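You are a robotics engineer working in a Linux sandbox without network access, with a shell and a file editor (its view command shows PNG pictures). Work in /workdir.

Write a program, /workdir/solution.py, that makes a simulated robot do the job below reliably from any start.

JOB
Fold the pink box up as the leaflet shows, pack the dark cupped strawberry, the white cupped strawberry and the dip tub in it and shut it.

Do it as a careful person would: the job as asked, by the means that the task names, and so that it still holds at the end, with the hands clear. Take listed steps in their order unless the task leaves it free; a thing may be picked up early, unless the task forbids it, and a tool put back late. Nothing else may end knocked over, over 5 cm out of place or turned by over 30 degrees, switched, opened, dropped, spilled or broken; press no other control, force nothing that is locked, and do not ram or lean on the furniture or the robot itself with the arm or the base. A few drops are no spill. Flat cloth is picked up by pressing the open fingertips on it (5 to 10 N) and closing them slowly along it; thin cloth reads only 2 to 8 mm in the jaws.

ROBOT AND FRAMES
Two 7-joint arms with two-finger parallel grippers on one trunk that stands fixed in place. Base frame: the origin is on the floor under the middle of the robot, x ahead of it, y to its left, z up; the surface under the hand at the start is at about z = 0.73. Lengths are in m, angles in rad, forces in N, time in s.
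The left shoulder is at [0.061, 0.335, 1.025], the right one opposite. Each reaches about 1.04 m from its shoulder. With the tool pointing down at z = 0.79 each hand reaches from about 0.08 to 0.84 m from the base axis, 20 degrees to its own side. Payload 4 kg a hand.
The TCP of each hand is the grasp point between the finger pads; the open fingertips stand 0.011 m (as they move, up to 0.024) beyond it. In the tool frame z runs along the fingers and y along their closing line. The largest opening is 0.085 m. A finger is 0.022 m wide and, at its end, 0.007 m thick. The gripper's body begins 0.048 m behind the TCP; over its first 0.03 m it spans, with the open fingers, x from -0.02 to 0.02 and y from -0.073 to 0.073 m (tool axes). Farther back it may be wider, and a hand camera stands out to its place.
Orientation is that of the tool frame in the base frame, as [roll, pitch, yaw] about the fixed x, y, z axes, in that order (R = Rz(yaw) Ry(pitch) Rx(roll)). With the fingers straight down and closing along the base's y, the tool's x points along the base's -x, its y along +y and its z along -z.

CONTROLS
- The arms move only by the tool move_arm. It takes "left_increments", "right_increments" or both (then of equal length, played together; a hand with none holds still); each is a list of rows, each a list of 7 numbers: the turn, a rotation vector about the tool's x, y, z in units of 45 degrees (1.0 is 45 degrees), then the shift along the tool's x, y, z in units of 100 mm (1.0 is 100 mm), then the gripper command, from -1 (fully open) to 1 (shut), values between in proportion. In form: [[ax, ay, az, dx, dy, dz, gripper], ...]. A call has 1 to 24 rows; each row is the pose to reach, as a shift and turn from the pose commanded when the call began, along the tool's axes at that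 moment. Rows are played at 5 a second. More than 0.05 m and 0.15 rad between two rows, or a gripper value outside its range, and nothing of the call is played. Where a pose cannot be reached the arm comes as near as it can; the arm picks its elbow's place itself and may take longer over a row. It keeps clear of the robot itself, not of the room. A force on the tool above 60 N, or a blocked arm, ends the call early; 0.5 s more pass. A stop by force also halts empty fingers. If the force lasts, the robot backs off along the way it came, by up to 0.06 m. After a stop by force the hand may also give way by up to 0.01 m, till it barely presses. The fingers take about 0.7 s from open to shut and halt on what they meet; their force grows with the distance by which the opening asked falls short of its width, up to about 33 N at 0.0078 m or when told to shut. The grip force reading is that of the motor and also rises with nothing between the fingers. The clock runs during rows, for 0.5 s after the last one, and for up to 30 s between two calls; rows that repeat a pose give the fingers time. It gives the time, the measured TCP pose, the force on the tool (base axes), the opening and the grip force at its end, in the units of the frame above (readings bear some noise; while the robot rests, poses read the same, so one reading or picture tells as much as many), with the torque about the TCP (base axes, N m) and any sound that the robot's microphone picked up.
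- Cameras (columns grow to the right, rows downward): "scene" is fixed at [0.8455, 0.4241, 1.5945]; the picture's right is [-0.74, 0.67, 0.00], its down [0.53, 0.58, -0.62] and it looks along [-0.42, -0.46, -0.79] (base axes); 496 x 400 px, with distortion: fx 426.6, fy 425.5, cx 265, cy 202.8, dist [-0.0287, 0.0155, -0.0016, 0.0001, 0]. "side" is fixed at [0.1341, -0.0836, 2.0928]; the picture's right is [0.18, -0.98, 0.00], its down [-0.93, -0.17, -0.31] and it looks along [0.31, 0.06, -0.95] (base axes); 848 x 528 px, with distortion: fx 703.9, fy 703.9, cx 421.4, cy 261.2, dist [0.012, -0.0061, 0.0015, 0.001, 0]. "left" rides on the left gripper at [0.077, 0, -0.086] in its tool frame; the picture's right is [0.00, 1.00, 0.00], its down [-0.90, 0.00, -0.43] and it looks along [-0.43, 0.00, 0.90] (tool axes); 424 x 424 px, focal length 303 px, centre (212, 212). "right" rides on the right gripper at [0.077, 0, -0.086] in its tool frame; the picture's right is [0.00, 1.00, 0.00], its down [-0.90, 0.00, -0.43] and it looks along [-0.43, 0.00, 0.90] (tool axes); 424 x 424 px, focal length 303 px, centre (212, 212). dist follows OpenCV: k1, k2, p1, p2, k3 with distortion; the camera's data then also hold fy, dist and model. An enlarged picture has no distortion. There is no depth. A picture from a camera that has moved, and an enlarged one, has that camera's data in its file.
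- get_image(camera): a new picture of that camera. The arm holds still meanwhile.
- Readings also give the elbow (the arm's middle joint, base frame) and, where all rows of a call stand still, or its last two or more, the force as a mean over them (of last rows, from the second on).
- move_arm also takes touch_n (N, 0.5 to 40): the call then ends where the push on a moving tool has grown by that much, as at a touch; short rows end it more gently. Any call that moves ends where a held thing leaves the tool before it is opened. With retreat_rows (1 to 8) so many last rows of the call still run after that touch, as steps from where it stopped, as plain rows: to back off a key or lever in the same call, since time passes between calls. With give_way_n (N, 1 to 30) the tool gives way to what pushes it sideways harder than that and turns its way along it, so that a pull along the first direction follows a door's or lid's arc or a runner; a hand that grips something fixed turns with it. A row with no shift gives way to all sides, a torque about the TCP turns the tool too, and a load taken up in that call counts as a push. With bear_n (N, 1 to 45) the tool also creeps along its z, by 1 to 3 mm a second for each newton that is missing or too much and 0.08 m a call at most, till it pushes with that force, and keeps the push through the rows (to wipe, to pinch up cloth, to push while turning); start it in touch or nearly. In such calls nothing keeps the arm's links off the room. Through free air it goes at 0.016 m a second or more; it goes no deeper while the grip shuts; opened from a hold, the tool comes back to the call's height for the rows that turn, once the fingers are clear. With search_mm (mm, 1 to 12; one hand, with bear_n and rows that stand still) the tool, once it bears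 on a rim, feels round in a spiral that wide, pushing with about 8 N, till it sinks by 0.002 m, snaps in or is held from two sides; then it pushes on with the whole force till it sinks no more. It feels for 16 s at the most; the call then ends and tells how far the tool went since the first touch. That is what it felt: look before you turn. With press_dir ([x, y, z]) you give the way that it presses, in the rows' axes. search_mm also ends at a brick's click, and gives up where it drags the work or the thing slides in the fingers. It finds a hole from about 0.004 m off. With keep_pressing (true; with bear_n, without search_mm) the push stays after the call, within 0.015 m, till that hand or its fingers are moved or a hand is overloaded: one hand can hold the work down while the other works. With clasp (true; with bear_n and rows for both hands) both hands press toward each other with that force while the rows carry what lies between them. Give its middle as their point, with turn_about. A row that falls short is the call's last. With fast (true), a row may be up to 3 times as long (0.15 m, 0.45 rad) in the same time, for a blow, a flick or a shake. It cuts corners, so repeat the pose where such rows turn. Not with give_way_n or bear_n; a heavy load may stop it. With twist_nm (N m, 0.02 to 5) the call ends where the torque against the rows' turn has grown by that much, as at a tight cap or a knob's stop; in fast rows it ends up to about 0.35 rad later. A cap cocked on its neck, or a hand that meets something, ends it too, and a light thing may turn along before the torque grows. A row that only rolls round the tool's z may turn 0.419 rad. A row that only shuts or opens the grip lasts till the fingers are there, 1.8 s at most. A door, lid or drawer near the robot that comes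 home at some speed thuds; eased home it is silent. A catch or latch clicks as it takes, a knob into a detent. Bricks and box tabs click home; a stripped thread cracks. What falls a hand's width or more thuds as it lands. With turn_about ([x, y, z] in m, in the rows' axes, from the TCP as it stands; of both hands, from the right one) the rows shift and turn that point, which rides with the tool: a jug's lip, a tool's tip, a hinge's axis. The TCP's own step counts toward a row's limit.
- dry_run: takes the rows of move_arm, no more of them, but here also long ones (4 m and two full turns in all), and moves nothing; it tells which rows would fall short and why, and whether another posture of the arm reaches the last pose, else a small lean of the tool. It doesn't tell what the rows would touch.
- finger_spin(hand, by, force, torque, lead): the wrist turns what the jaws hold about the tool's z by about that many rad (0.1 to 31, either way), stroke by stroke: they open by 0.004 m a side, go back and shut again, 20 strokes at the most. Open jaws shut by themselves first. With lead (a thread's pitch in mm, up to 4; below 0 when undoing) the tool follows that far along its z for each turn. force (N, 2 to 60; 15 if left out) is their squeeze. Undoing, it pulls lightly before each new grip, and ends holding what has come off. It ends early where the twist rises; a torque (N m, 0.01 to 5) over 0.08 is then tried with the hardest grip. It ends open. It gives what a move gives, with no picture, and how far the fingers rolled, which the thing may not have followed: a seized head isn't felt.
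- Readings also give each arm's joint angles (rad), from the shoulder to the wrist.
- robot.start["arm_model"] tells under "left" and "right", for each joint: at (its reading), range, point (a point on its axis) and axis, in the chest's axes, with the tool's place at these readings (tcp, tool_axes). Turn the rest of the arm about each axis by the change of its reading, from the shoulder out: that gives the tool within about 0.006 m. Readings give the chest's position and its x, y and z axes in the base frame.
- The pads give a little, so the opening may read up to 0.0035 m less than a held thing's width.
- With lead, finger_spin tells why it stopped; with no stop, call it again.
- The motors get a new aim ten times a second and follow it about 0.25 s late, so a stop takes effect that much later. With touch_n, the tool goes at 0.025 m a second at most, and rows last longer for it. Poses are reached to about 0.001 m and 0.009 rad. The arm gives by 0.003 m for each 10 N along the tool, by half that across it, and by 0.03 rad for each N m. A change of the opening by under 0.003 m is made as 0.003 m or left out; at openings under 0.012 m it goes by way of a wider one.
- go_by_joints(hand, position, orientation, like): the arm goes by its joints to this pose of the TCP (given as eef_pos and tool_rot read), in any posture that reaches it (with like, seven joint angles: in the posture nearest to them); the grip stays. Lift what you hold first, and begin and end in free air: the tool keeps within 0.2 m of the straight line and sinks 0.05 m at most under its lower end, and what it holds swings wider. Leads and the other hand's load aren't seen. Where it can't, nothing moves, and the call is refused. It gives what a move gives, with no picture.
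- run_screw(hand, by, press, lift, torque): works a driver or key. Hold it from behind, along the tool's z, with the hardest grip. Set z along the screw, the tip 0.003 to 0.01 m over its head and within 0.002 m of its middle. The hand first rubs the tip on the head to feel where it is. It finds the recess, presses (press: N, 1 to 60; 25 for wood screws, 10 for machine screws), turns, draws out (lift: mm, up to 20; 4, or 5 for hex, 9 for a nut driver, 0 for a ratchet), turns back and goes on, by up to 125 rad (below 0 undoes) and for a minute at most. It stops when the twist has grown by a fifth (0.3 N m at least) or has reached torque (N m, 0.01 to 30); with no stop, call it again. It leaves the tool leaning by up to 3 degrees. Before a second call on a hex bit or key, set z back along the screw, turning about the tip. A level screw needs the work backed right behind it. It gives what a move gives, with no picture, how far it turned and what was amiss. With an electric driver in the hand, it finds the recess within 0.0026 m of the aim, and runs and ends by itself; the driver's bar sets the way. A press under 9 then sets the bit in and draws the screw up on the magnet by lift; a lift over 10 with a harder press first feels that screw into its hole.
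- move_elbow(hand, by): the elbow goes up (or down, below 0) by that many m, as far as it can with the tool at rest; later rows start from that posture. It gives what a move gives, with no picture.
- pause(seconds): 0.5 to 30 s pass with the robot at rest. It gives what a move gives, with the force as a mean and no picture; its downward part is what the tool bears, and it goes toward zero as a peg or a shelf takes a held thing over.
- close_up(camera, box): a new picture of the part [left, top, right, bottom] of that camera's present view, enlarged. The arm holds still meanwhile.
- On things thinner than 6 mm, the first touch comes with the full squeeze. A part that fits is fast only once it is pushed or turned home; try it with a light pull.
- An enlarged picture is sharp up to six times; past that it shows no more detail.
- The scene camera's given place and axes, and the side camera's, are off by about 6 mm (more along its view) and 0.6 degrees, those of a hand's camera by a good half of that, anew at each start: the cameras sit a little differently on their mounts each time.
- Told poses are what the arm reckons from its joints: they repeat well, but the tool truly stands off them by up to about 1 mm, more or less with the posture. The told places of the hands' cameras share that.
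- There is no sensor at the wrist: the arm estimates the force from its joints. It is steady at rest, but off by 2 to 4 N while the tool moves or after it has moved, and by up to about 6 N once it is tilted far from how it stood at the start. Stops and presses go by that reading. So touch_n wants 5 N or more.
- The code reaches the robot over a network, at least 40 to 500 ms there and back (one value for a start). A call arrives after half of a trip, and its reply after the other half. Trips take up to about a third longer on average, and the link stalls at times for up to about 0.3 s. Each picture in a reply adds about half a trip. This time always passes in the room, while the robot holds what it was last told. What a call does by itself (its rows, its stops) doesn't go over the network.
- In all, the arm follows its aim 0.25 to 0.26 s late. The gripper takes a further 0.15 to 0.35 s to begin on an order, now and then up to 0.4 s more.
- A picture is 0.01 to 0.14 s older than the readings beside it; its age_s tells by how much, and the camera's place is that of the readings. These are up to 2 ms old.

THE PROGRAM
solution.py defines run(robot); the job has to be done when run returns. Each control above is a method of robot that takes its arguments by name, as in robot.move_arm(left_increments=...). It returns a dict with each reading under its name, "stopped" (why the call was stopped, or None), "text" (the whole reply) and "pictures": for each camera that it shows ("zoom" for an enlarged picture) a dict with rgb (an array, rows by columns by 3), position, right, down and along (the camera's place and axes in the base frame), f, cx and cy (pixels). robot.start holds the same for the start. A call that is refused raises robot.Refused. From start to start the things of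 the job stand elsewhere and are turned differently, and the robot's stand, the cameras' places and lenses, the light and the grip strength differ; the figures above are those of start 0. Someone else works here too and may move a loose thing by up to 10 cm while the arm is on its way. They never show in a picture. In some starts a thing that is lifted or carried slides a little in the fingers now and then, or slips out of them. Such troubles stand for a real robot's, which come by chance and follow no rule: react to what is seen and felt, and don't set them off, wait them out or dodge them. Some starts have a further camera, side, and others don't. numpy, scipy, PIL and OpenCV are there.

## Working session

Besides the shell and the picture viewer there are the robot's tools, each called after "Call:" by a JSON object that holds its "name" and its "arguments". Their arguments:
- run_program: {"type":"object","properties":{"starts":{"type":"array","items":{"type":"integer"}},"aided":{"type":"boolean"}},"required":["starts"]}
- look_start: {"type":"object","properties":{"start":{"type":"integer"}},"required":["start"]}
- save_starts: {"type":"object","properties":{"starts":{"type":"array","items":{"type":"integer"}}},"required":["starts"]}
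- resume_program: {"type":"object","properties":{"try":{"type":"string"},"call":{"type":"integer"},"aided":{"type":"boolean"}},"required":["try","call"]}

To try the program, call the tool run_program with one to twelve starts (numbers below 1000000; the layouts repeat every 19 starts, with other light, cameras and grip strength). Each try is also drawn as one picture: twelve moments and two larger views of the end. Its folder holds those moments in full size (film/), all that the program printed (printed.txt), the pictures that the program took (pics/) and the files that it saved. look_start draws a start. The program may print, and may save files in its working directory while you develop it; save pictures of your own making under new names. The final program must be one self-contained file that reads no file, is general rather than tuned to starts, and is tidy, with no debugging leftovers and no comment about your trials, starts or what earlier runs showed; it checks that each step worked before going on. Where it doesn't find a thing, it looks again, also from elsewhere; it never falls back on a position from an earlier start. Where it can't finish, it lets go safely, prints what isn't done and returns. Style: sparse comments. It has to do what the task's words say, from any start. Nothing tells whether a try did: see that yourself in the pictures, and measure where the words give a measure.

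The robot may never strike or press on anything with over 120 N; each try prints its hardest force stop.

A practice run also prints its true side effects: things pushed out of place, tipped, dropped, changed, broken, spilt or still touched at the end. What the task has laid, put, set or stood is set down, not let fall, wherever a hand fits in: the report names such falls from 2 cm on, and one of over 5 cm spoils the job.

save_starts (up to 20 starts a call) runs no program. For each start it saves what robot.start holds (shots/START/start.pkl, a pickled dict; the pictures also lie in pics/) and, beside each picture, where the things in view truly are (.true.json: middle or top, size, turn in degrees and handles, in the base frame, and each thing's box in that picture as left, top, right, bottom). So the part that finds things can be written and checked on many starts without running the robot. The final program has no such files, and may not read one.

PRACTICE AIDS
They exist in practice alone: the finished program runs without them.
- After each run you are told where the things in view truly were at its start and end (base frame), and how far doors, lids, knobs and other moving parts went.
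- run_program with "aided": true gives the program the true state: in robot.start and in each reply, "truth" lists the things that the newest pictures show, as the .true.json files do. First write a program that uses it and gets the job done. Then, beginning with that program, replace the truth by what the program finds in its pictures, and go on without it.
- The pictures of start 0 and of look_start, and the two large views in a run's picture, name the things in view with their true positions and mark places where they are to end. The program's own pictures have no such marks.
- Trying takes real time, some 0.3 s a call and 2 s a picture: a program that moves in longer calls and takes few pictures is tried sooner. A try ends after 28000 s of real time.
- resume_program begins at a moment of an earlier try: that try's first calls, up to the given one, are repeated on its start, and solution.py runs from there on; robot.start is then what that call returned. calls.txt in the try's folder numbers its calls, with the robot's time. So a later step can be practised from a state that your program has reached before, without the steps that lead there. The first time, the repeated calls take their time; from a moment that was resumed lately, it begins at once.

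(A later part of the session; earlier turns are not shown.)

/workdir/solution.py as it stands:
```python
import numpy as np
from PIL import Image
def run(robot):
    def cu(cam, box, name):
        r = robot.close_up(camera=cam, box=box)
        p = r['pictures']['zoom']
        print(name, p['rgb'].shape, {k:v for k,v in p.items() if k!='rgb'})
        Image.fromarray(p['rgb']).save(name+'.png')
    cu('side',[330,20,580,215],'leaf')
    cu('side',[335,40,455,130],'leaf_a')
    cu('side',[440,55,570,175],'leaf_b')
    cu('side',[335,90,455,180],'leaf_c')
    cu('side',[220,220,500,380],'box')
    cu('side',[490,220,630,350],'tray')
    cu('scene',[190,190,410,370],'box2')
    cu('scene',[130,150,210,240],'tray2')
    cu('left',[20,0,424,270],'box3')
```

View /workdir/runs/002_start0/leaf.png

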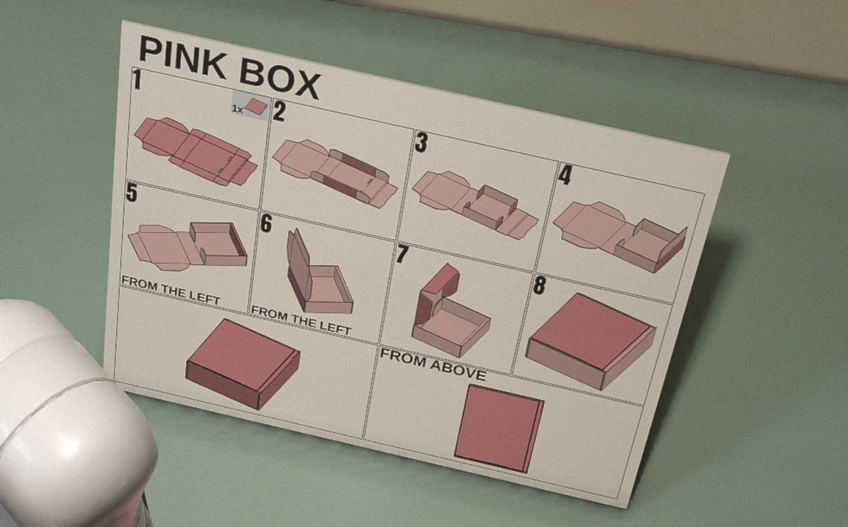

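View /workdir/runs/002_start0/leaf_a.png

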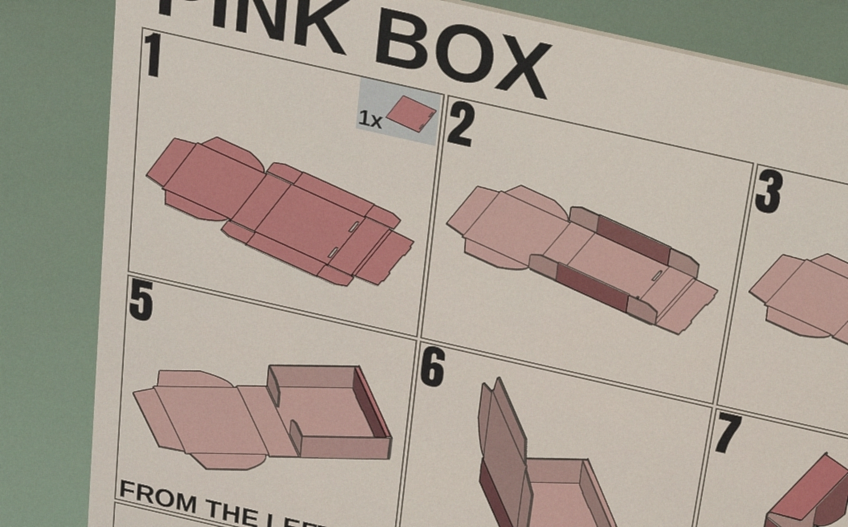

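View /workdir/runs/002_start0/box.png

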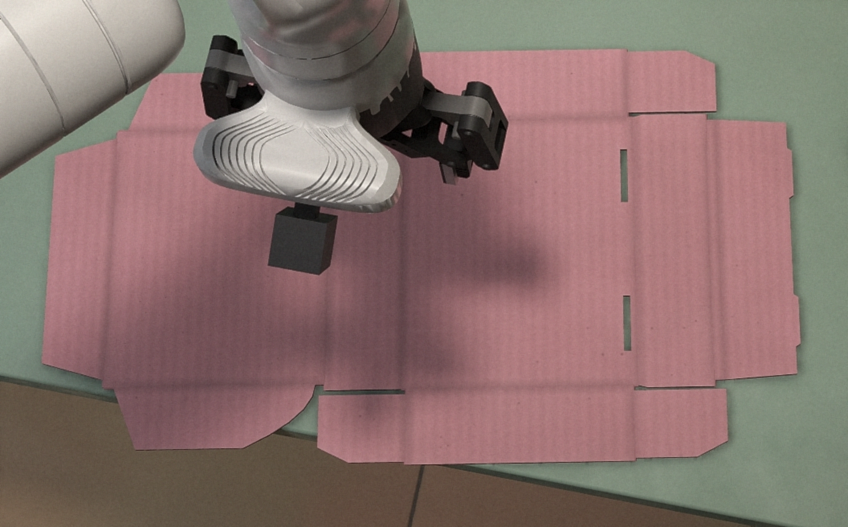

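View /workdir/runs/002_start0/leaf_b.png

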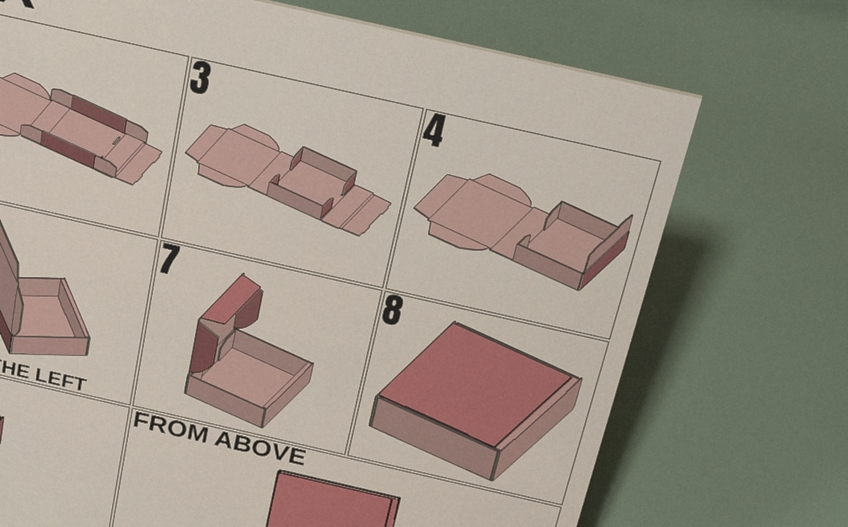

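View /workdir/runs/002_start0/leaf_c.png

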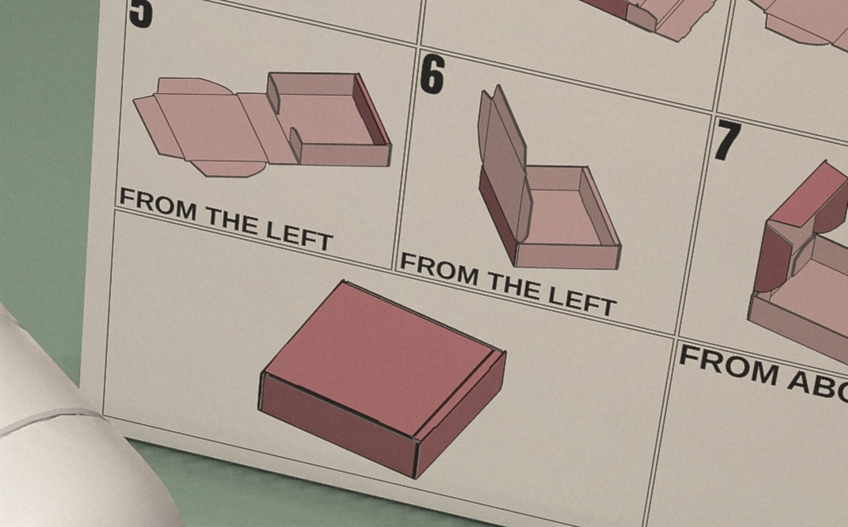

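View /workdir/runs/002_start0/tray.png

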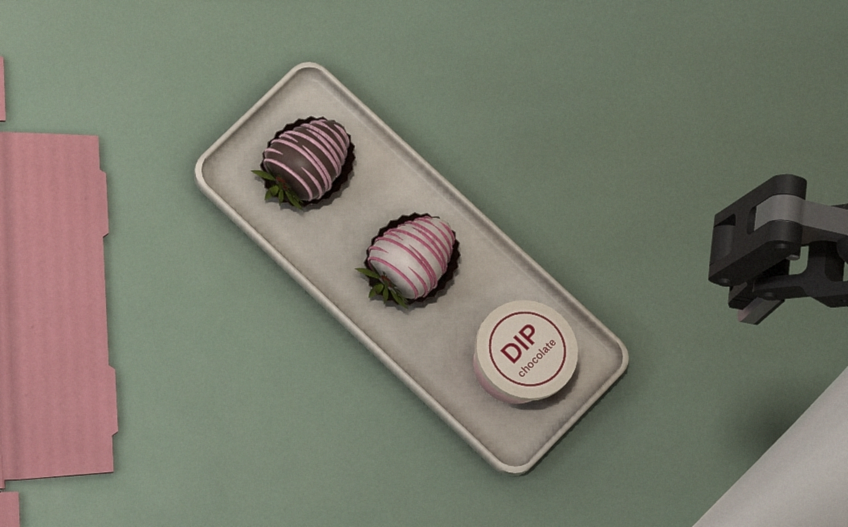

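View /workdir/runs/002_start0/film.png

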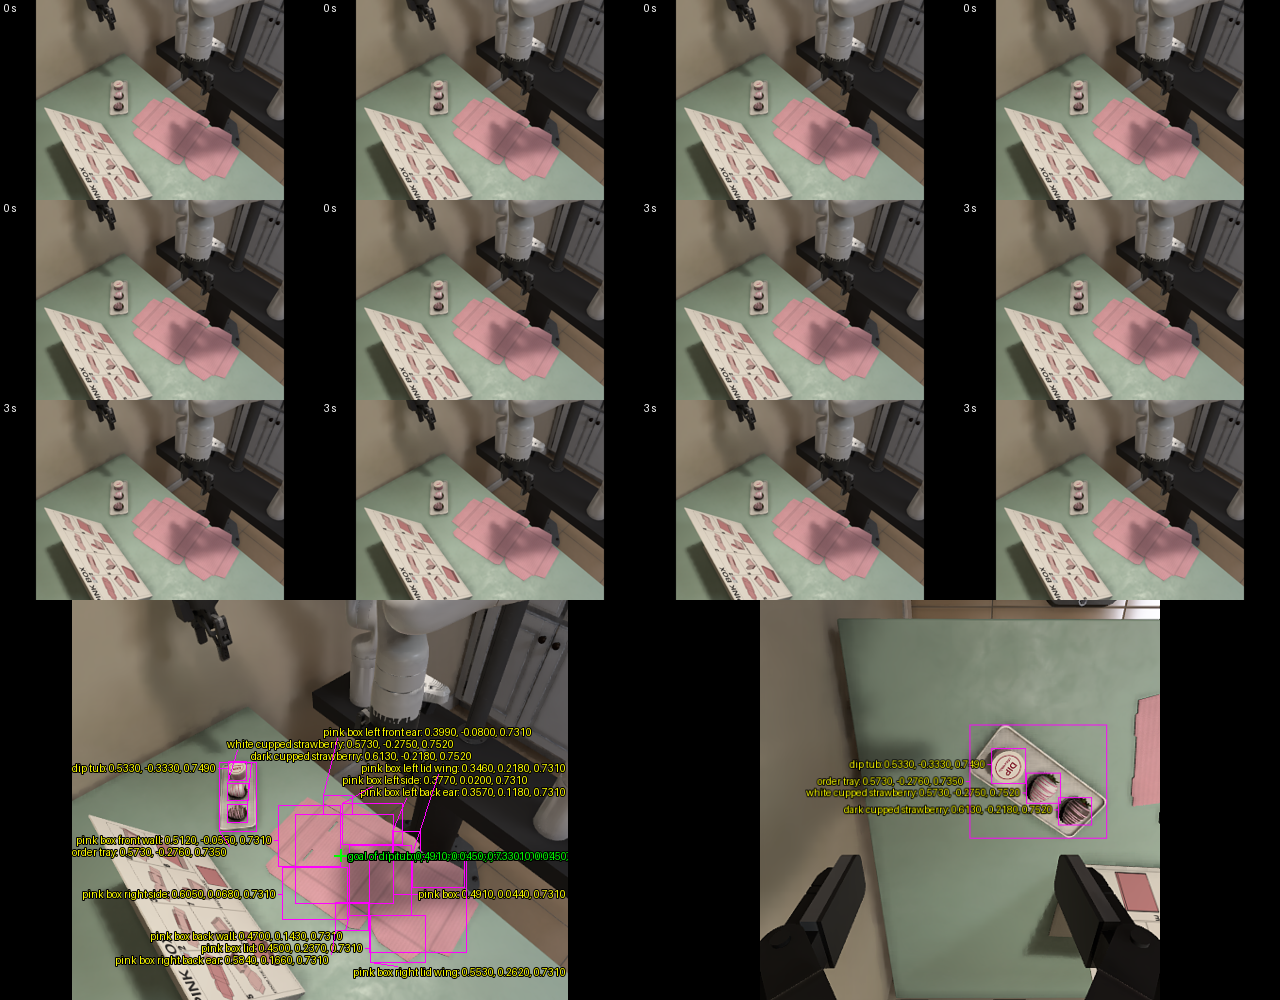

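View /workdir/runs/002_start0/box3.png

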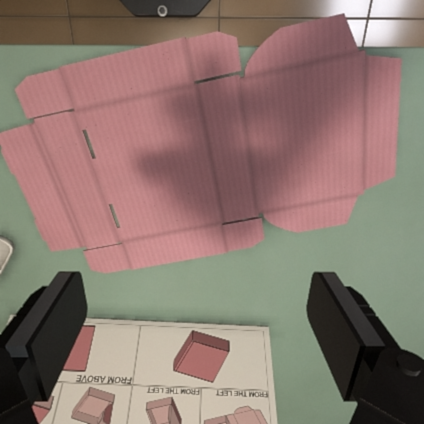

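```bash
cd /workdir; mkdir -p view; python3 - <<'E'
import pickle, numpy as np, cv2
from PIL import Image
for cam,sz,cols in (('side',(424,264),4),('scene',(330,266),5),('left',(300,300),5),('right',(300,300),5)):
    ims=[]
    for i in range(19):
        s=pickle.load(open(f'shots/{i}/start.pkl','rb'))
        im=s['pictures'][cam]['rgb']
        if cam in('side','scene'): print(cam,i,im.shape,np.round(s['pictures'][cam]['position'],2),s['pictures'][cam]['f'],s['pictures'][cam].get('model'))
        im=cv2.resize(im,sz,interpolation=cv2.INTER_AREA).copy()
        cv2.putText(im,str(i),(5,20),0,0.7,(255,255,0),2)
        ims.append(im)
    while len(ims)%cols: ims.append(ims[0]*0)
    Image.fromarray(np.vstack([np.hstack(ims[r:r+cols]) for r in range(0,len(ims),cols)])).save(f'view/all_{cam}.png')
E
```

```text
side 0 (528, 848, 3) [ 0.13 -0.08  2.09] 703.9 radial
side 1 (528, 848, 3) [0.57 0.17 2.09] 703.9 radial
side 2 (528, 848, 3) [0.01 0.04 2.12] 703.9 radial
side 3 (528, 848, 3) [ 0.2  -0.03  1.74] 703.9 radial
side 4 (528, 848, 3) [ 0.55 -0.04  1.76] 541.8 radial
side 5 (528, 848, 3) [ 0.21 -0.15  1.69] 472.5 radial
side 6 (528, 848, 3) [0.1  0.04 1.75] 703.9 radial
side 7 (528, 848, 3) [0.11 1.18 1.24] 703.9 radial
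side 8 (528, 848, 3) [0.23 0.23 2.05] 703.9 radial
side 9 (528, 848, 3) [ 0.39 -0.07  1.75] 535.1 radial
side 10 (528, 848, 3) [ 0.29 -0.12  1.79] 703.9 radial
side 11 (528, 848, 3) [ 0.23 -0.05  1.71] 692.6 radial
side 12 (528, 848, 3) [ 0.37 -0.13  1.77] 630.1 radial
side 13 (528, 848, 3) [-0.03  0.1   2.02] 703.9 radial
side 14 (528, 848, 3) [ 0.19 -0.14  1.73] 620.9 radial
side 15 (528, 848, 3) [ 0.27 -0.15  1.83] 484.8 radial
side 16 (528, 848, 3) [ 0.3  -0.11  1.8 ] 703.9 radial
side 17 (528, 848, 3) [0.08 0.06 1.77] 701.2 radial
side 18 (528, 848, 3) [ 0.   -0.09  2.02] 703.9 radial
scene 0 (400, 496, 3) [0.85 0.42 1.59] 426.6 radial
scene 1 (400, 496, 3) [0.29 0.62 1.5 ] 405.8 radial
scene 2 (400, 496, 3) [0.83 0.45 1.52] 435.3 radial
scene 3 (400, 496, 3) [0.13 0.7  1.34] 458.2 radial
scene 4 (400, 496, 3) [0.28 0.58 1.45] 401.5 radial
scene 5 (400, 496, 3) [0.21 0.58 1.51] 421.9 radial
scene 6 (400, 496, 3) [0.16 0.68 1.45] 376.5 radial
scene 7 (400, 496, 3) [0.87 1.   2.19] 538.9 radial
scene 8 (400, 496, 3) [ 0.06 -0.34  1.54] 474.8 radial
scene 9 (400, 496, 3) [0.24 0.67 1.42] 373.5 radial
scene 10 (400, 496, 3) [0.68 0.97 1.63] 538.9 radial
scene 11 (400, 496, 3) [0.21 1.03 1.55] 538.9 radial
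scene 12 (400, 496, 3) [0.25 0.68 1.32] 429.9 radial
scene 13 (400, 496, 3) [ 0.83 -0.36  1.61] 447.2 radial
scene 14 (400, 496, 3) [0.18 0.64 1.81] 538.7 radial
scene 15 (400, 496, 3) [0.85 0.76 1.37] 467.9 radial
scene 16 (400, 496, 3) [0.19 0.56 1.56] 481.9 radial
scene 17 (400, 496, 3) [0.26 0.8  1.42] 378.4 radial
scene 18 (400, 496, 3) [0.14 0.63 1.46] 430.0 radial
```

View /workdir/view/all_side.png

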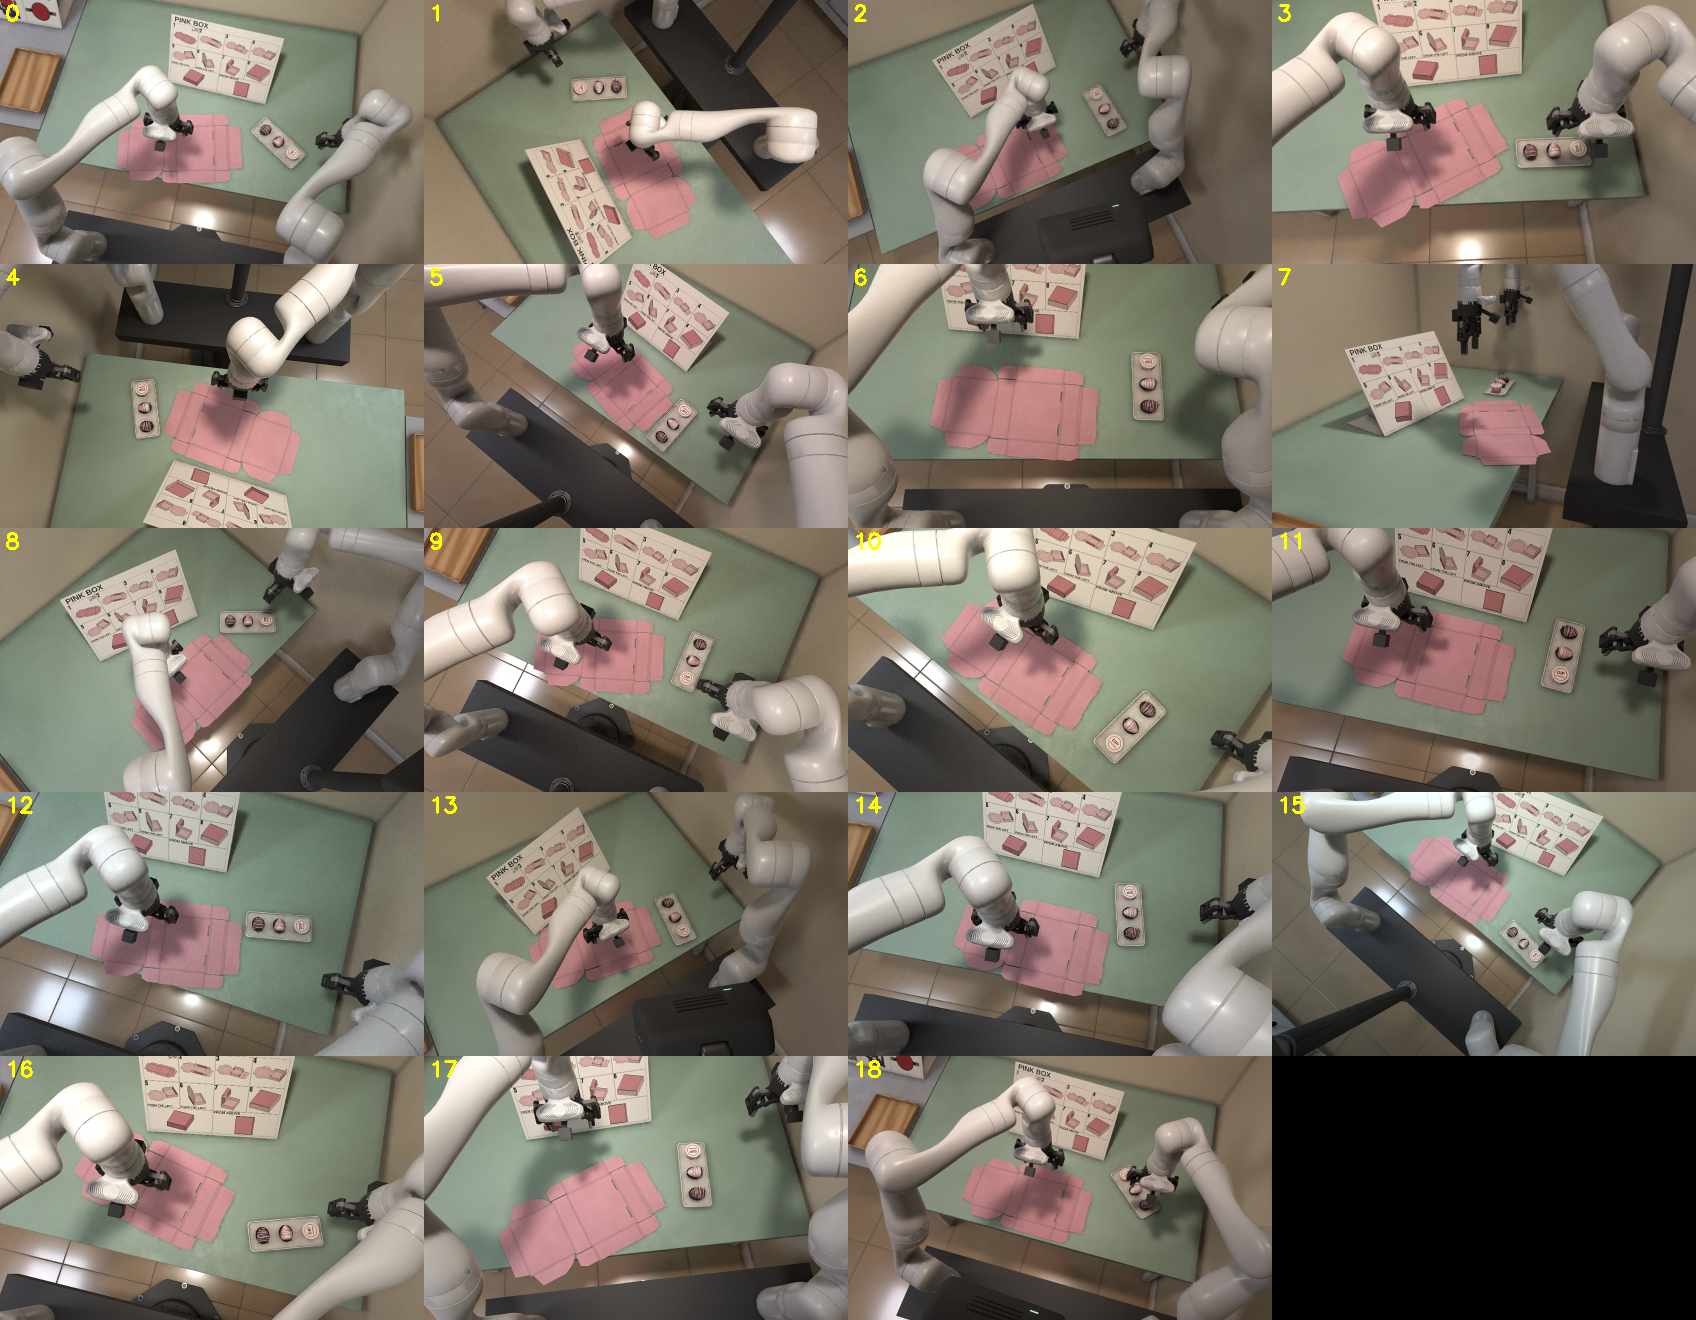

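View /workdir/view/all_left.png

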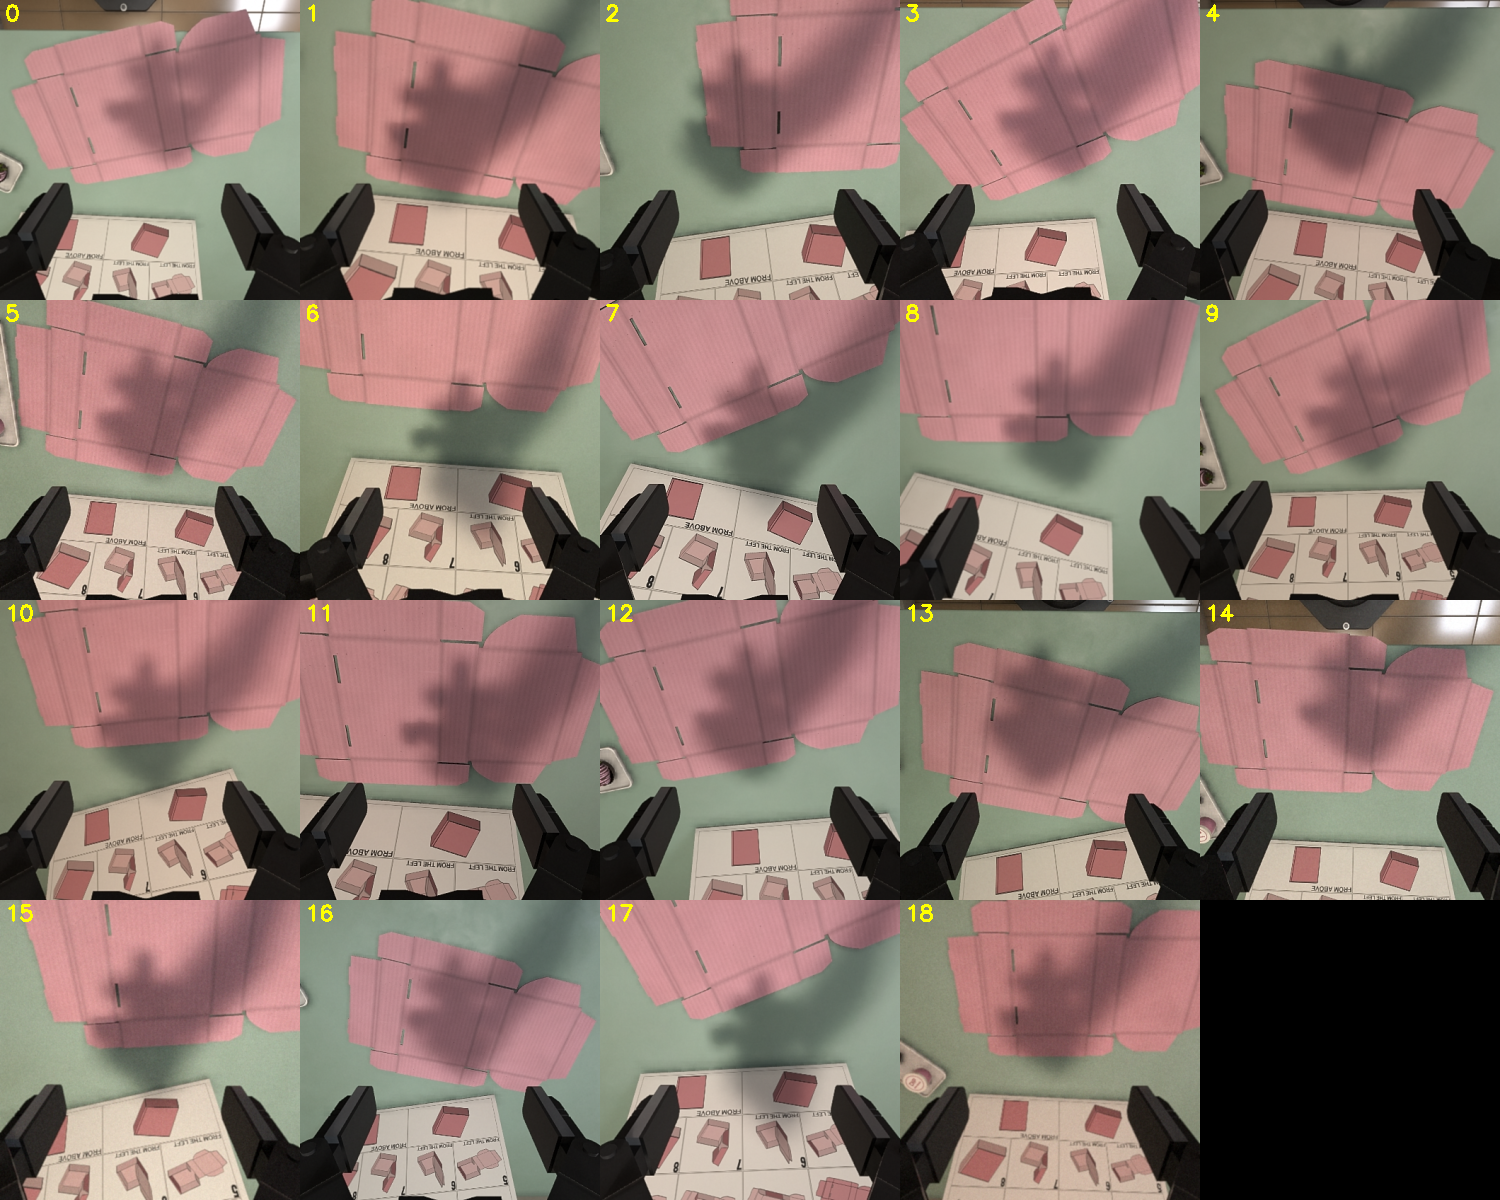

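```bash
cd /workdir; mkdir -p dev; cat > dev/lib0.py <<'E'
import numpy as np, cv2, pickle
from PIL import Image
from scipy.spatial.transform import Rotation as Rot
np.set_printoptions(precision=4, suppress=True, linewidth=160)
D=np.radians
def rx(a): return Rot.from_rotvec([a,0,0]).as_matrix()
def ry(a): return Rot.from_rotvec([0,a,0]).as_matrix()
def rz(a): return Rot.from_rotvec([0,0,a]).as_matrix()
DOWN=np.diag([-1.,1,-1])
def V(*a): return np.array(a,float)
class Arms:
    def __init__(s,robot):
        s.robot=robot; s.last=robot.start; s.cmd={}; s.grip={}
        for h in('left','right'):
            s.cmd[h]=s.pose(h); s.grip[h]=s.last[h+'_opening'] if s.last[h+'_opening']>0.003 else 0
    def pose(s,h):
        return np.array(s.last[h+'_eef_pos']),Rot.from_euler('xyz',s.last[h+'_tool_rot']).as_matrix()
    def force(s,h): return np.array(s.last[h+'_contact_force'])
    def dense(s,h,way,step,turn):
        p,R=s.cmd[h]; g=s.grip[h]; out=[]
        for w in way:
            p1=np.asarray(w[0],float); R1=w[1]; g1=w[2] if len(w)>2 else g
            rv=Rot.from_matrix(R.T@R1).as_rotvec()
            n=max(1,int(np.ceil(max(np.linalg.norm(p1-p)/step,np.linalg.norm(rv)/turn)-1e-6)))
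            for k in range(1,n+1):
                out.append((p+(p1-p)*k/n,R@Rot.from_rotvec(rv*k/n).as_matrix(),g+(g1-g)*k/n))
            p,R,g=p1,R1,g1
        return out
    def move(s,left=None,right=None,step=0.03,turn=0.13,**opt):
        ways={h:s.dense(h,w,step,turn) for h,w in(('left',left),('right',right)) if w}
        n=max(len(w) for w in ways.values())
        for w in ways.values(): w+= [w[-1]]*(n-len(w))
        for i in range(0,n,24):
            args={}
            for h,w in ways.items():
                p0,R0=s.cmd[h]
                args[h+'_increments']=[[*map(float,Rot.from_matrix(R0.T@R).as_rotvec()/D(45)),*map(float,R0.T@(p-p0)*10),float(np.clip(1-2*g/0.085,-1,1))] for p,R,g in w[i:i+24]]
            s.last=s.robot.move_arm(**args,**opt)
            for h,w in ways.items():
                e=w[i:i+24][-1]; s.cmd[h]=e[:2]; s.grip[h]=e[2]
            if s.last['stopped'] or 'bear_n' in opt:
                for h in ways: s.cmd[h]=s.pose(h)
            if s.last['stopped']:
                print('STOP',s.last['stopped']); break
        return s.last
    def show(s,tag,hs=('left','right')):
        for h in hs:
            p,R=s.pose(h)
            print(tag,h,'t',s.last['time'],'p',p,'err',(p-s.cmd[h][0])*1000,'rot',np.degrees(Rot.from_matrix(R@s.cmd[h][1].T).as_rotvec()).round(1),'F',s.force(h),'o',s.last[h+'_opening'])
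    def pic(s,cam,name,box=None):
        r=s.robot.close_up(camera=cam,box=box) if box else s.robot.get_image(camera=cam)
        p=r['pictures']['zoom' if box else cam]
        Image.fromarray(p['rgb']).save(name+'.png'); pickle.dump(p,open(name+'.pkl','wb'))
        s.truth=r.get('truth'); return p
def angles(truth):
    return {t['name'][9:]:t['now'] for t in truth if 'now' in t}
E
cat dev/lib0.py > solution.py; cat >> solution.py <<'E'
def run(robot):
    a=Arms(robot)
    print(type(robot.start['truth']), robot.start.keys())
    c=V(0.491,0.044,0.73); B=rz(D(12))
    a.move(left=[(V(0.45,0.35,1.1),DOWN)],right=[(V(0.48,-0.40,1.06),DOWN,0)])
    print(a.last['text']); print(a.last.keys(), list(a.last['pictures']))
    a.show('a')
    a.pic('side','s_all',[220,220,500,380])
    a.pic('side','s_front',[400,225,500,370])
    a.pic('side','s_back',[225,225,370,370])
    # camera straight down
    Rc=B@DOWN@ry(D(25.5))
    for i,(v,hh) in enumerate([(0.07,0.45),(0.2,0.27),(-0.07,0.27)]):
        cam=c+B@V(0.04,v,hh)
        a.move(left=[(cam-Rc@V(0.077,0,-0.086),Rc)])
        a.show('b',['left'])
        a.pic('left',f'l{i}')
    a.pic('left','l3',[100,20,260,180])
    a.pic('left','l4',[100,140,260,300])
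    a.move(left=[(V(0.45,0.1,0.95),DOWN@ry(D(0)))])
    a.move(left=[(V(0.45,0.1,0.95),DOWN,0)]*5, right=[(V(0.45,-0.25,0.95),rz(D(90))@DOWN,0)])
    a.show('c'); print(a.last['text'])
    a.pic('scene','sc')
    a.pic('scene','sc1',[260,60,400,220])
    a.pic('scene','sc2',[130,30,270,190])
E
```

```text
(no output)
```

Call:
{"name": "run_program", "arguments": {"starts": [0], "aided": true}}

```text
start 0: the program ran to its end; ended at 18 s after 17 calls; force stops 0; side effects: none; picture: runs/003_start0/film.png
truly, at the start (base frame, m): pink box middle [0.491, 0.044, 0.731], turned 12.0 degrees; dark cupped strawberry middle [0.613, -0.218, 0.752], turned 55.0 degrees; pink box inside top [0.491, 0.045, 0.733], turned 12.0 degrees; white cupped strawberry middle [0.573, -0.275, 0.752], turned 55.0 degrees; dip tub middle [0.533, -0.333, 0.749], turned -35.0 degrees; pink box back wall middle [0.47, 0.143, 0.731], turned to -0.0 degrees (shut 90.0, open 0.0); pink box left back ear middle [0.357, 0.118, 0.731], turned to 0.0 degrees (shut 90.0, open 0.0); pink box left side middle [0.377, 0.02, 0.731], turned to -0.0 degrees (shut 90.0, open 0.0); pink box lid middle [0.45, 0.237, 0.731], turned to 0.0 degrees (shut 90.0, open 0.0); pink box right back ear middle [0.584, 0.166, 0.731], turned to 0.0 degrees (shut 90.0, open 0.0); pink box left lid wing middle [0.346, 0.218, 0.731], turned to 0.0 degrees (shut 90.0, open 0.0); pink box right side middle [0.605, 0.068, 0.731], turned to 0.0 degrees (shut 90.0, open 0.0); pink box front wall middle [0.512, -0.055, 0.731], turned to -0.0 degrees (shut 90.0, open 0.0); order tray middle [0.573, -0.276, 0.735], turned -35.0 degrees; pink box left front ear middle [0.399, -0.08, 0.731], turned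 to -0.0 degrees (shut 90.0, open 0.0); pink box right lid wing middle [0.553, 0.262, 0.731], turned to 0.0 degrees (shut 90.0, open 0.0)
truly, at the end (base frame, m): pink box middle [0.491, 0.044, 0.731], turned 12.0 degrees; dark cupped strawberry middle [0.613, -0.218, 0.752], turned 55.0 degrees; pink box inside top [0.491, 0.045, 0.733], turned 12.0 degrees; white cupped strawberry middle [0.573, -0.275, 0.752], turned 55.0 degrees; dip tub middle [0.533, -0.333, 0.749], turned -35.0 degrees; pink box back wall middle [0.47, 0.143, 0.731], turned to -0.0 degrees (shut 90.0, open 0.0); pink box left back ear middle [0.357, 0.118, 0.731], turned to 0.0 degrees (shut 90.0, open 0.0); pink box lid middle [0.45, 0.237, 0.731], turned to 0.0 degrees (shut 90.0, open 0.0); pink box left side middle [0.377, 0.02, 0.731], turned to -0.0 degrees (shut 90.0, open 0.0); order tray middle [0.573, -0.276, 0.735], turned -35.0 degrees; pink box left lid wing middle [0.346, 0.218, 0.731], turned to 0.0 degrees (shut 90.0, open 0.0); pink box right back ear middle [0.584, 0.166, 0.731], turned to 0.0 degrees (shut 90.0, open 0.0); pink box inner wall middle [0.523, -0.109, 0.731], turned to -0.0 degrees (shut 90.0, open 0.0); pink box right side middle [0.605, 0.068, 0.731], turned to 0.0 degrees (shut 90.0, open 0.0); pink box right lid wing middle [0.553, 0.262, 0.731], turned to 0.0 degrees (shut 90.0, open 0.0); pink box left front ear middle [0.399, -0.08, 0.731], turned to -0.0 degrees (shut 90.0, open 0.0)
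truly, parts that move: pink box back wall turns from 90 (shut) to 0 (open) degrees: -0 at the start, -0 to -0 on the way, -0 at the end; pink box left back ear turns from 90 (shut) to 0 (open) degrees: 0 at the start, 0 to 0 on the way, 0 at the end; pink box left side turns from 90 (shut) to 0 (open) degrees: -0 at the start, -0 to -0 on the way, -0 at the end; pink box lid turns from 90 (shut) to 0 (open) degrees: 0 at the start, 0 to 0 on the way, 0 at the end; pink box right back ear turns from 90 (shut) to 0 (open) degrees: 0 at the start, 0 to 0 on the way, 0 at the end; pink box left lid wing turns from 90 (shut) to 0 (open) degrees: 0 at the start, 0 to 0 on the way, 0 at the end; pink box right side turns from 90 (shut) to 0 (open) degrees: 0 at the start, 0 to 0 on the way, 0 at the end; pink box front wall turns from 90 (shut) to 0 (open) degrees: -0 at the start, -0 to -0 on the way, -0 at the end
right_gripper_force: 26.3
right_joint angles: [0.52, 0.38, 1.009, 1.503, -0.323, 1.436, -2.644]
right_elbow: [0.2041, -0.257, 1.4131]
left joints allow a turn about the tool's z of: [0.0, -6.283]
right joints allow a turn about the tool's z of: [1.047, -6.109]
chest position: [-0.0001, 0.0, 1.0248]
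chest axes: [[1.0, 0.0001, 0.0], [-0.0001, 1.0, 0.0], [0.0, 0.0, 1.0]]
dict_keys(['stopped', 'text', 'time', 'left_eef_pos', 'left_tool_rot', 'left_contact_force', 'left_wrist_torque', 'left_opening', 'left_gripper_force', 'left_joint angles', 'left_elbow', 'right_eef_pos', 'right_tool_rot', 'right_contact_force', 'right_wrist_torque', 'right_opening', 'right_gripper_force', 'right_joint angles', 'right_elbow', "left joints allow a turn about the tool's z of", "right joints allow a turn about the tool's z of", 'chest position', 'chest axes', 'truth', 'pictures']) []
a left t 2.6 p [0.45   0.35   1.1006] err [0.  0.  0.6] rot [0. 0. 0.] F [ 0.5 -1.3 -0.9] o 0.0851
a right t 2.6 p [ 0.4806 -0.3997  1.0597] err [ 0.6  0.3 -0.3] rot [-0.   0.  -0.1] F [-0.2  1.1 -0.3] o 0.0
b left t 6.7 p [0.5377 0.1481 1.0715] err [-9.6375 20.5612  2.2717] rot [ 0.3 -2.6 -1.3] F [-0.6 -1.5 -1.8] o 0.0851
b left t 9.3 p [0.5206 0.2765 0.8911] err [ 0.291  21.8021  1.8717] rot [ 0.2 -2.4 -0.9] F [-0.1 -1.7 -0.5] o 0.0851
b left t 11.9 p [0.5716 0.0116 0.8919] err [-4.8452 21.0019  2.6717] rot [ 0.4 -2.4 -1. ] F [ 0.8 -1.5  0.3] o 0.0851
c left t 17.9 p [0.4449 0.1231 0.9479] err [-5.1 23.1 -2.1] rot [ 0.3 -2.4 -1.1] F [-0.3  0.4 -0.8] o 0.0
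c right t 17.9 p [ 0.45   -0.2505  0.9497] err [ 0.  -0.5 -0.3] rot [-0.2  0.3  0.2] F [0.1 1.3 0.1] o 0.0
time: 17.9
left_eef_pos: [0.4449, 0.1231, 0.9479]
left_tool_rot: [3.136, 0.042, 3.123]
left_contact_force: [-0.3, 0.4, -0.8]
left_wrist_torque: [0.11, 0.01, 0.02]
left_opening: 0.0
left_gripper_force: 26.5
left_joint angles: [0.255, 0.405, -0.349, 1.714, 0.19, 1.021, 2.485]
left_elbow: [0.2201, 0.2942, 1.412]
right_eef_pos: [0.45, -0.2505, 0.9497]
right_tool_rot: [3.136, -0.003, -1.567]
right_contact_force: [0.1, 1.3, 0.1]
right_wrist_torque: [-0.11, -0.02, -0.02]
right_opening: 0.0
right_gripper_force: 25.9
right_joint angles: [0.62, 0.342, 0.559, 1.819, -0.204, 1.044, -1.552]
right_elbow: [0.181, -0.251, 1.4201]
left joints allow a turn about the tool's z of: [1.396, -6.283]
right joints allow a turn about the tool's z of: [2.443, -5.934]
chest position: [-0.0001, 0.0, 1.0248]
chest axes: [[1.0, 0.0, 0.0], [0.0, 1.0, 0.0], [0.0, 0.0, 1.0]]
```

```bash
cd /workdir/runs/003_start0; head -12 printed.txt; cat calls.txt; python3 - <<'E'
from PIL import Image
import numpy as np
a=[np.array(Image.open(f'l{i}.png')) for i in range(5)]
b=np.vstack([np.hstack(a[:3]),np.hstack(a[3:]+[a[0]*0])])
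Image.fromarray(b).save('/workdir/view/t.png')
a=[np.array(Image.open(f'{i}.png'))[:394] for i in ('sc','sc1','sc2')]
Image.fromarray(np.hstack(a)).save('/workdir/view/t2.png')
E
```

```text
<class 'list'> dict_keys(['stopped', 'text', 'time', 'left_eef_pos', 'left_tool_rot', 'left_contact_force', 'left_wrist_torque', 'left_opening', 'left_gripper_force', 'left_joint angles', 'left_elbow', 'right_eef_pos', 'right_tool_rot', 'right_contact_force', 'right_wrist_torque', 'right_opening', 'right_gripper_force', 'right_joint angles', 'right_elbow', 'chest position', 'chest axes', 'truth', 'pictures', 'arm_model'])
time: 2.6
left_eef_pos: [0.45, 0.35, 1.1006]
left_tool_rot: [-3.142, 0.0, -3.141]
left_contact_force: [0.5, -1.3, -0.9]
left_wrist_torque: [0.24, 0.06, -0.05]
left_opening: 0.0851
left_gripper_force: 0.1
left_joint angles: [-0.518, 0.234, -0.602, 1.459, 0.131, 1.489, 3.06]
left_elbow: [0.1379, 0.3821, 1.435]
right_eef_pos: [0.4806, -0.3997, 1.0597]
right_tool_rot: [3.142, 0.0, 3.14]
1 2.6 s move_arm
2 2.7 s close_up
3 3.2 s close_up
4 3.6 s close_up
5 6.7 s move_arm
6 6.8 s get_image
7 9.3 s move_arm
8 9.4 s get_image
9 11.9 s move_arm
10 12.0 s get_image
11 12.2 s close_up
12 12.5 s close_up
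13 14.7 s move_arm
14 17.9 s move_arm
15 17.9 s get_image
16 18.2 s close_up
17 18.4 s close_up
```

View /workdir/view/t.png

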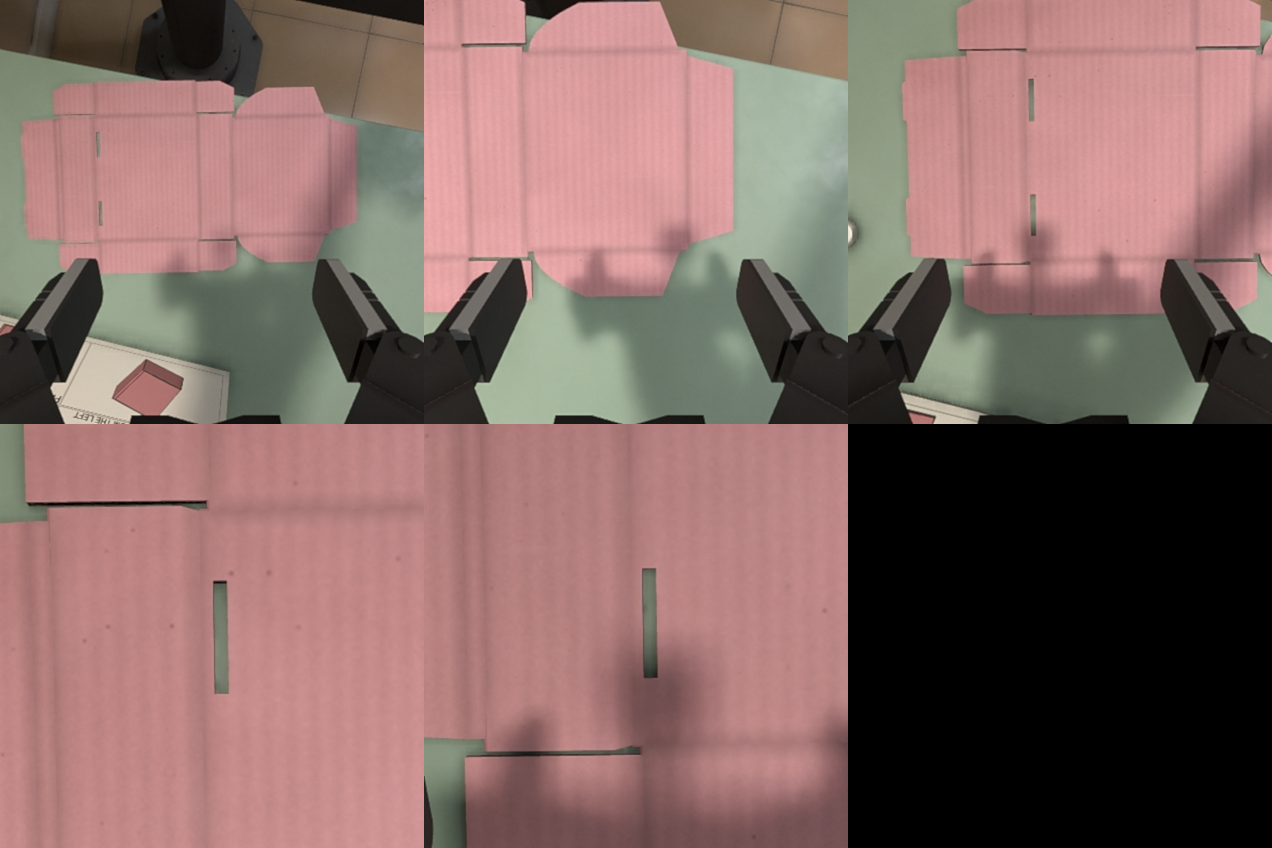

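View /workdir/view/t2.png

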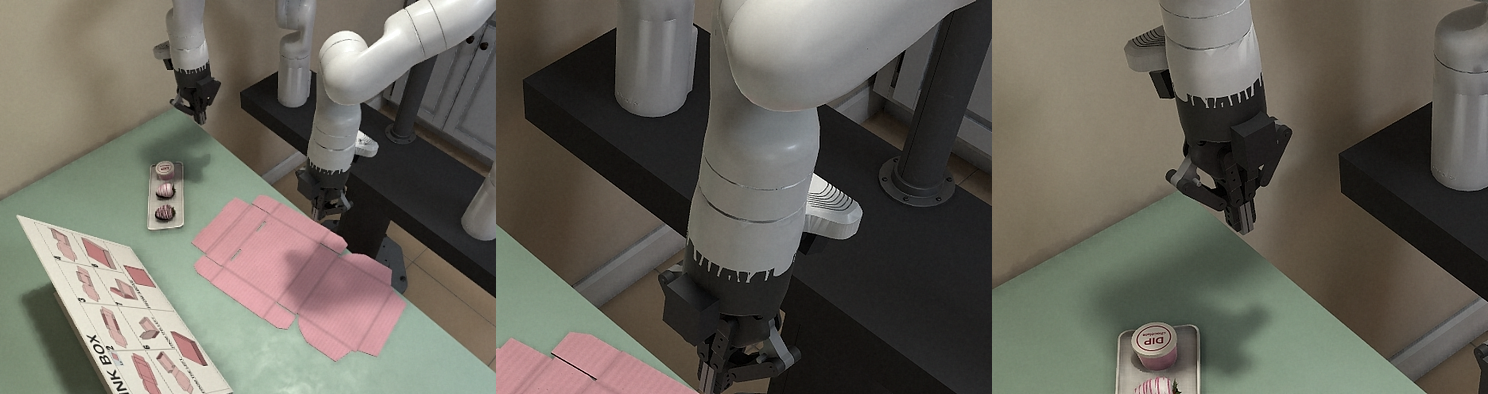

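```bash
cd /workdir; cat > dev/vis.py <<'E'
import numpy as np, cv2, pickle
from PIL import Image
def project(cam,P):
    P=np.asarray(P,float); d=P-np.array(cam['position'])
    z=d@np.array(cam['along']); x=d@np.array(cam['right'])/z; y=d@np.array(cam['down'])/z
    if cam.get('dist') is not None:
        k1,k2,p1,p2,k3=cam['dist']; r=x*x+y*y; s=1+r*(k1+r*(k2+r*k3))
        x,y=x*s+2*p1*x*y+p2*(r+2*x*x), y*s+p1*(r+2*y*y)+2*p2*x*y
    return np.stack([cam['f']*x+cam['cx'],cam.get('fy',cam['f'])*y+cam['cy']],-1)
def rect(cam,c,yaw,z,ur,vr,res):
    u,v=np.meshgrid(np.arange(ur[0],ur[1],res),np.arange(vr[0],vr[1],res),indexing='ij')
    cs,sn=np.cos(yaw),np.sin(yaw)
    P=np.stack([c[0]+cs*u-sn*v,c[1]+sn*u+cs*v,0*u+z],-1)
    q=project(cam,P).astype(np.float32)-0.5
    return cv2.remap(cam['rgb'],q[...,0],q[...,1],cv2.INTER_CUBIC)
E
python3 - <<'E'
import sys; sys.path.insert(0,'dev')
from vis import *
import json,glob
# geometry from truth over all starts
acc={}
for i in range(19):
    th={}
    for f in glob.glob(f'shots/{i}/pics/*.true.json'):
        for t in json.load(open(f))['things']: th[t['name']]=t
    b=th['pink box']; c=np.array(b['centre'][:2])
    d=np.array(th['pink box lid']['centre'][:2])-np.array(th['pink box front wall']['centre'][:2]) if 'pink box lid' in th and 'pink box front wall' in th else None
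    yaw=np.arctan2(d[1],d[0])-np.pi/2 if d is not None else np.radians(b['yaw'])
    R=np.array([[np.cos(yaw),np.sin(yaw)],[-np.sin(yaw),np.cos(yaw)]])
    if i==0: print('yaw0',np.degrees(yaw))
    for n,t in th.items():
        if 'pivot' in t:
            acc.setdefault(n,[]).append(np.r_[R@(np.array(t['centre'][:2])-c),R@(np.array(t['pivot'][:2])-c),R@(np.array(t['handles'][0][:2])-c) if 'handles' in t else [0,0]])
for n,v in acc.items(): print(n,len(v),(np.mean(v,0)*1000).round(1))
ims=[]
for n in ('l1','l2'):
    cam=pickle.load(open(f'runs/003_start0/{n}.pkl','rb'))
    vr=(0.06,0.33) if n=='l1' else (-0.20,0.14)
    res=0.00025
    im=rect(cam,(0.491,0.044),np.radians(12),0.733,(-0.155,0.155),vr,res).copy()
    for k in range(-15,16):
        y=int((k*0.01+0.155)/res); 
        for j in range(int(np.ceil(vr[0]*100)),int(vr[1]*100)+1):
            x=int((j*0.01-vr[0])/res); cv2.circle(im,(x,y),2 if k%5==0 and j%5==0 else 1,(0,0,255),-1)
            if k==0 and j%2==0: cv2.putText(im,str(j*10),(x,y),0,0.4,(0,0,0),1)
        cv2.putText(im,str(k*10),(0,y),0,0.4,(0,0,0),1)
    Image.fromarray(im).save(f'view/r_{n}.png')
E
```

```text
yaw0 11.987511943460502
pink box back wall 19 [ 0.000e+00  1.013e+02 -1.000e-01  7.660e+01  0.000e+00  0.000e+00]
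pink box left back ear 17 [-115.9  100.8 -116.7   73.1 -106.1  121.6]
pink box left side 16 [-116.1   -0.   -91.4   -0.     0.     0. ]
pink box lid 14 [-1.000e-01  1.974e+02 -0.000e+00  1.258e+02  0.000e+00  0.000e+00]
pink box right back ear 17 [116.  100.7 116.8  73.1 111.7 121.8]
pink box left lid wing 11 [-105.8  200.4  -87.   197.4 -120.1  211.8]
pink box right side 19 [1.162e+02 0.000e+00 9.150e+01 1.000e-01 0.000e+00 0.000e+00]
pink box front wall 18 [   0.  -101.2    0.   -76.5    0.     0. ]
pink box left front ear 10 [-115.9 -102.4 -116.9  -73.3 -106.1 -125.4]
pink box right lid wing 10 [105.5 200.5  86.7 197.6 119.8 211.9]
pink box wall top 14 [-1.000e-01 -1.290e+02  0.000e+00 -1.257e+02  0.000e+00  0.000e+00]
pink box inner wall 12 [ 0.000e+00 -1.567e+02  3.000e-01 -1.324e+02 -1.000e-01 -1.728e+02]
pink box right front ear 9 [ 116.2 -102.4  117.   -73.3  111.8 -125.2]
pink box lid flap 3 [ -0.8 289.2  -1.  268.5  -0.5 301.5]
```

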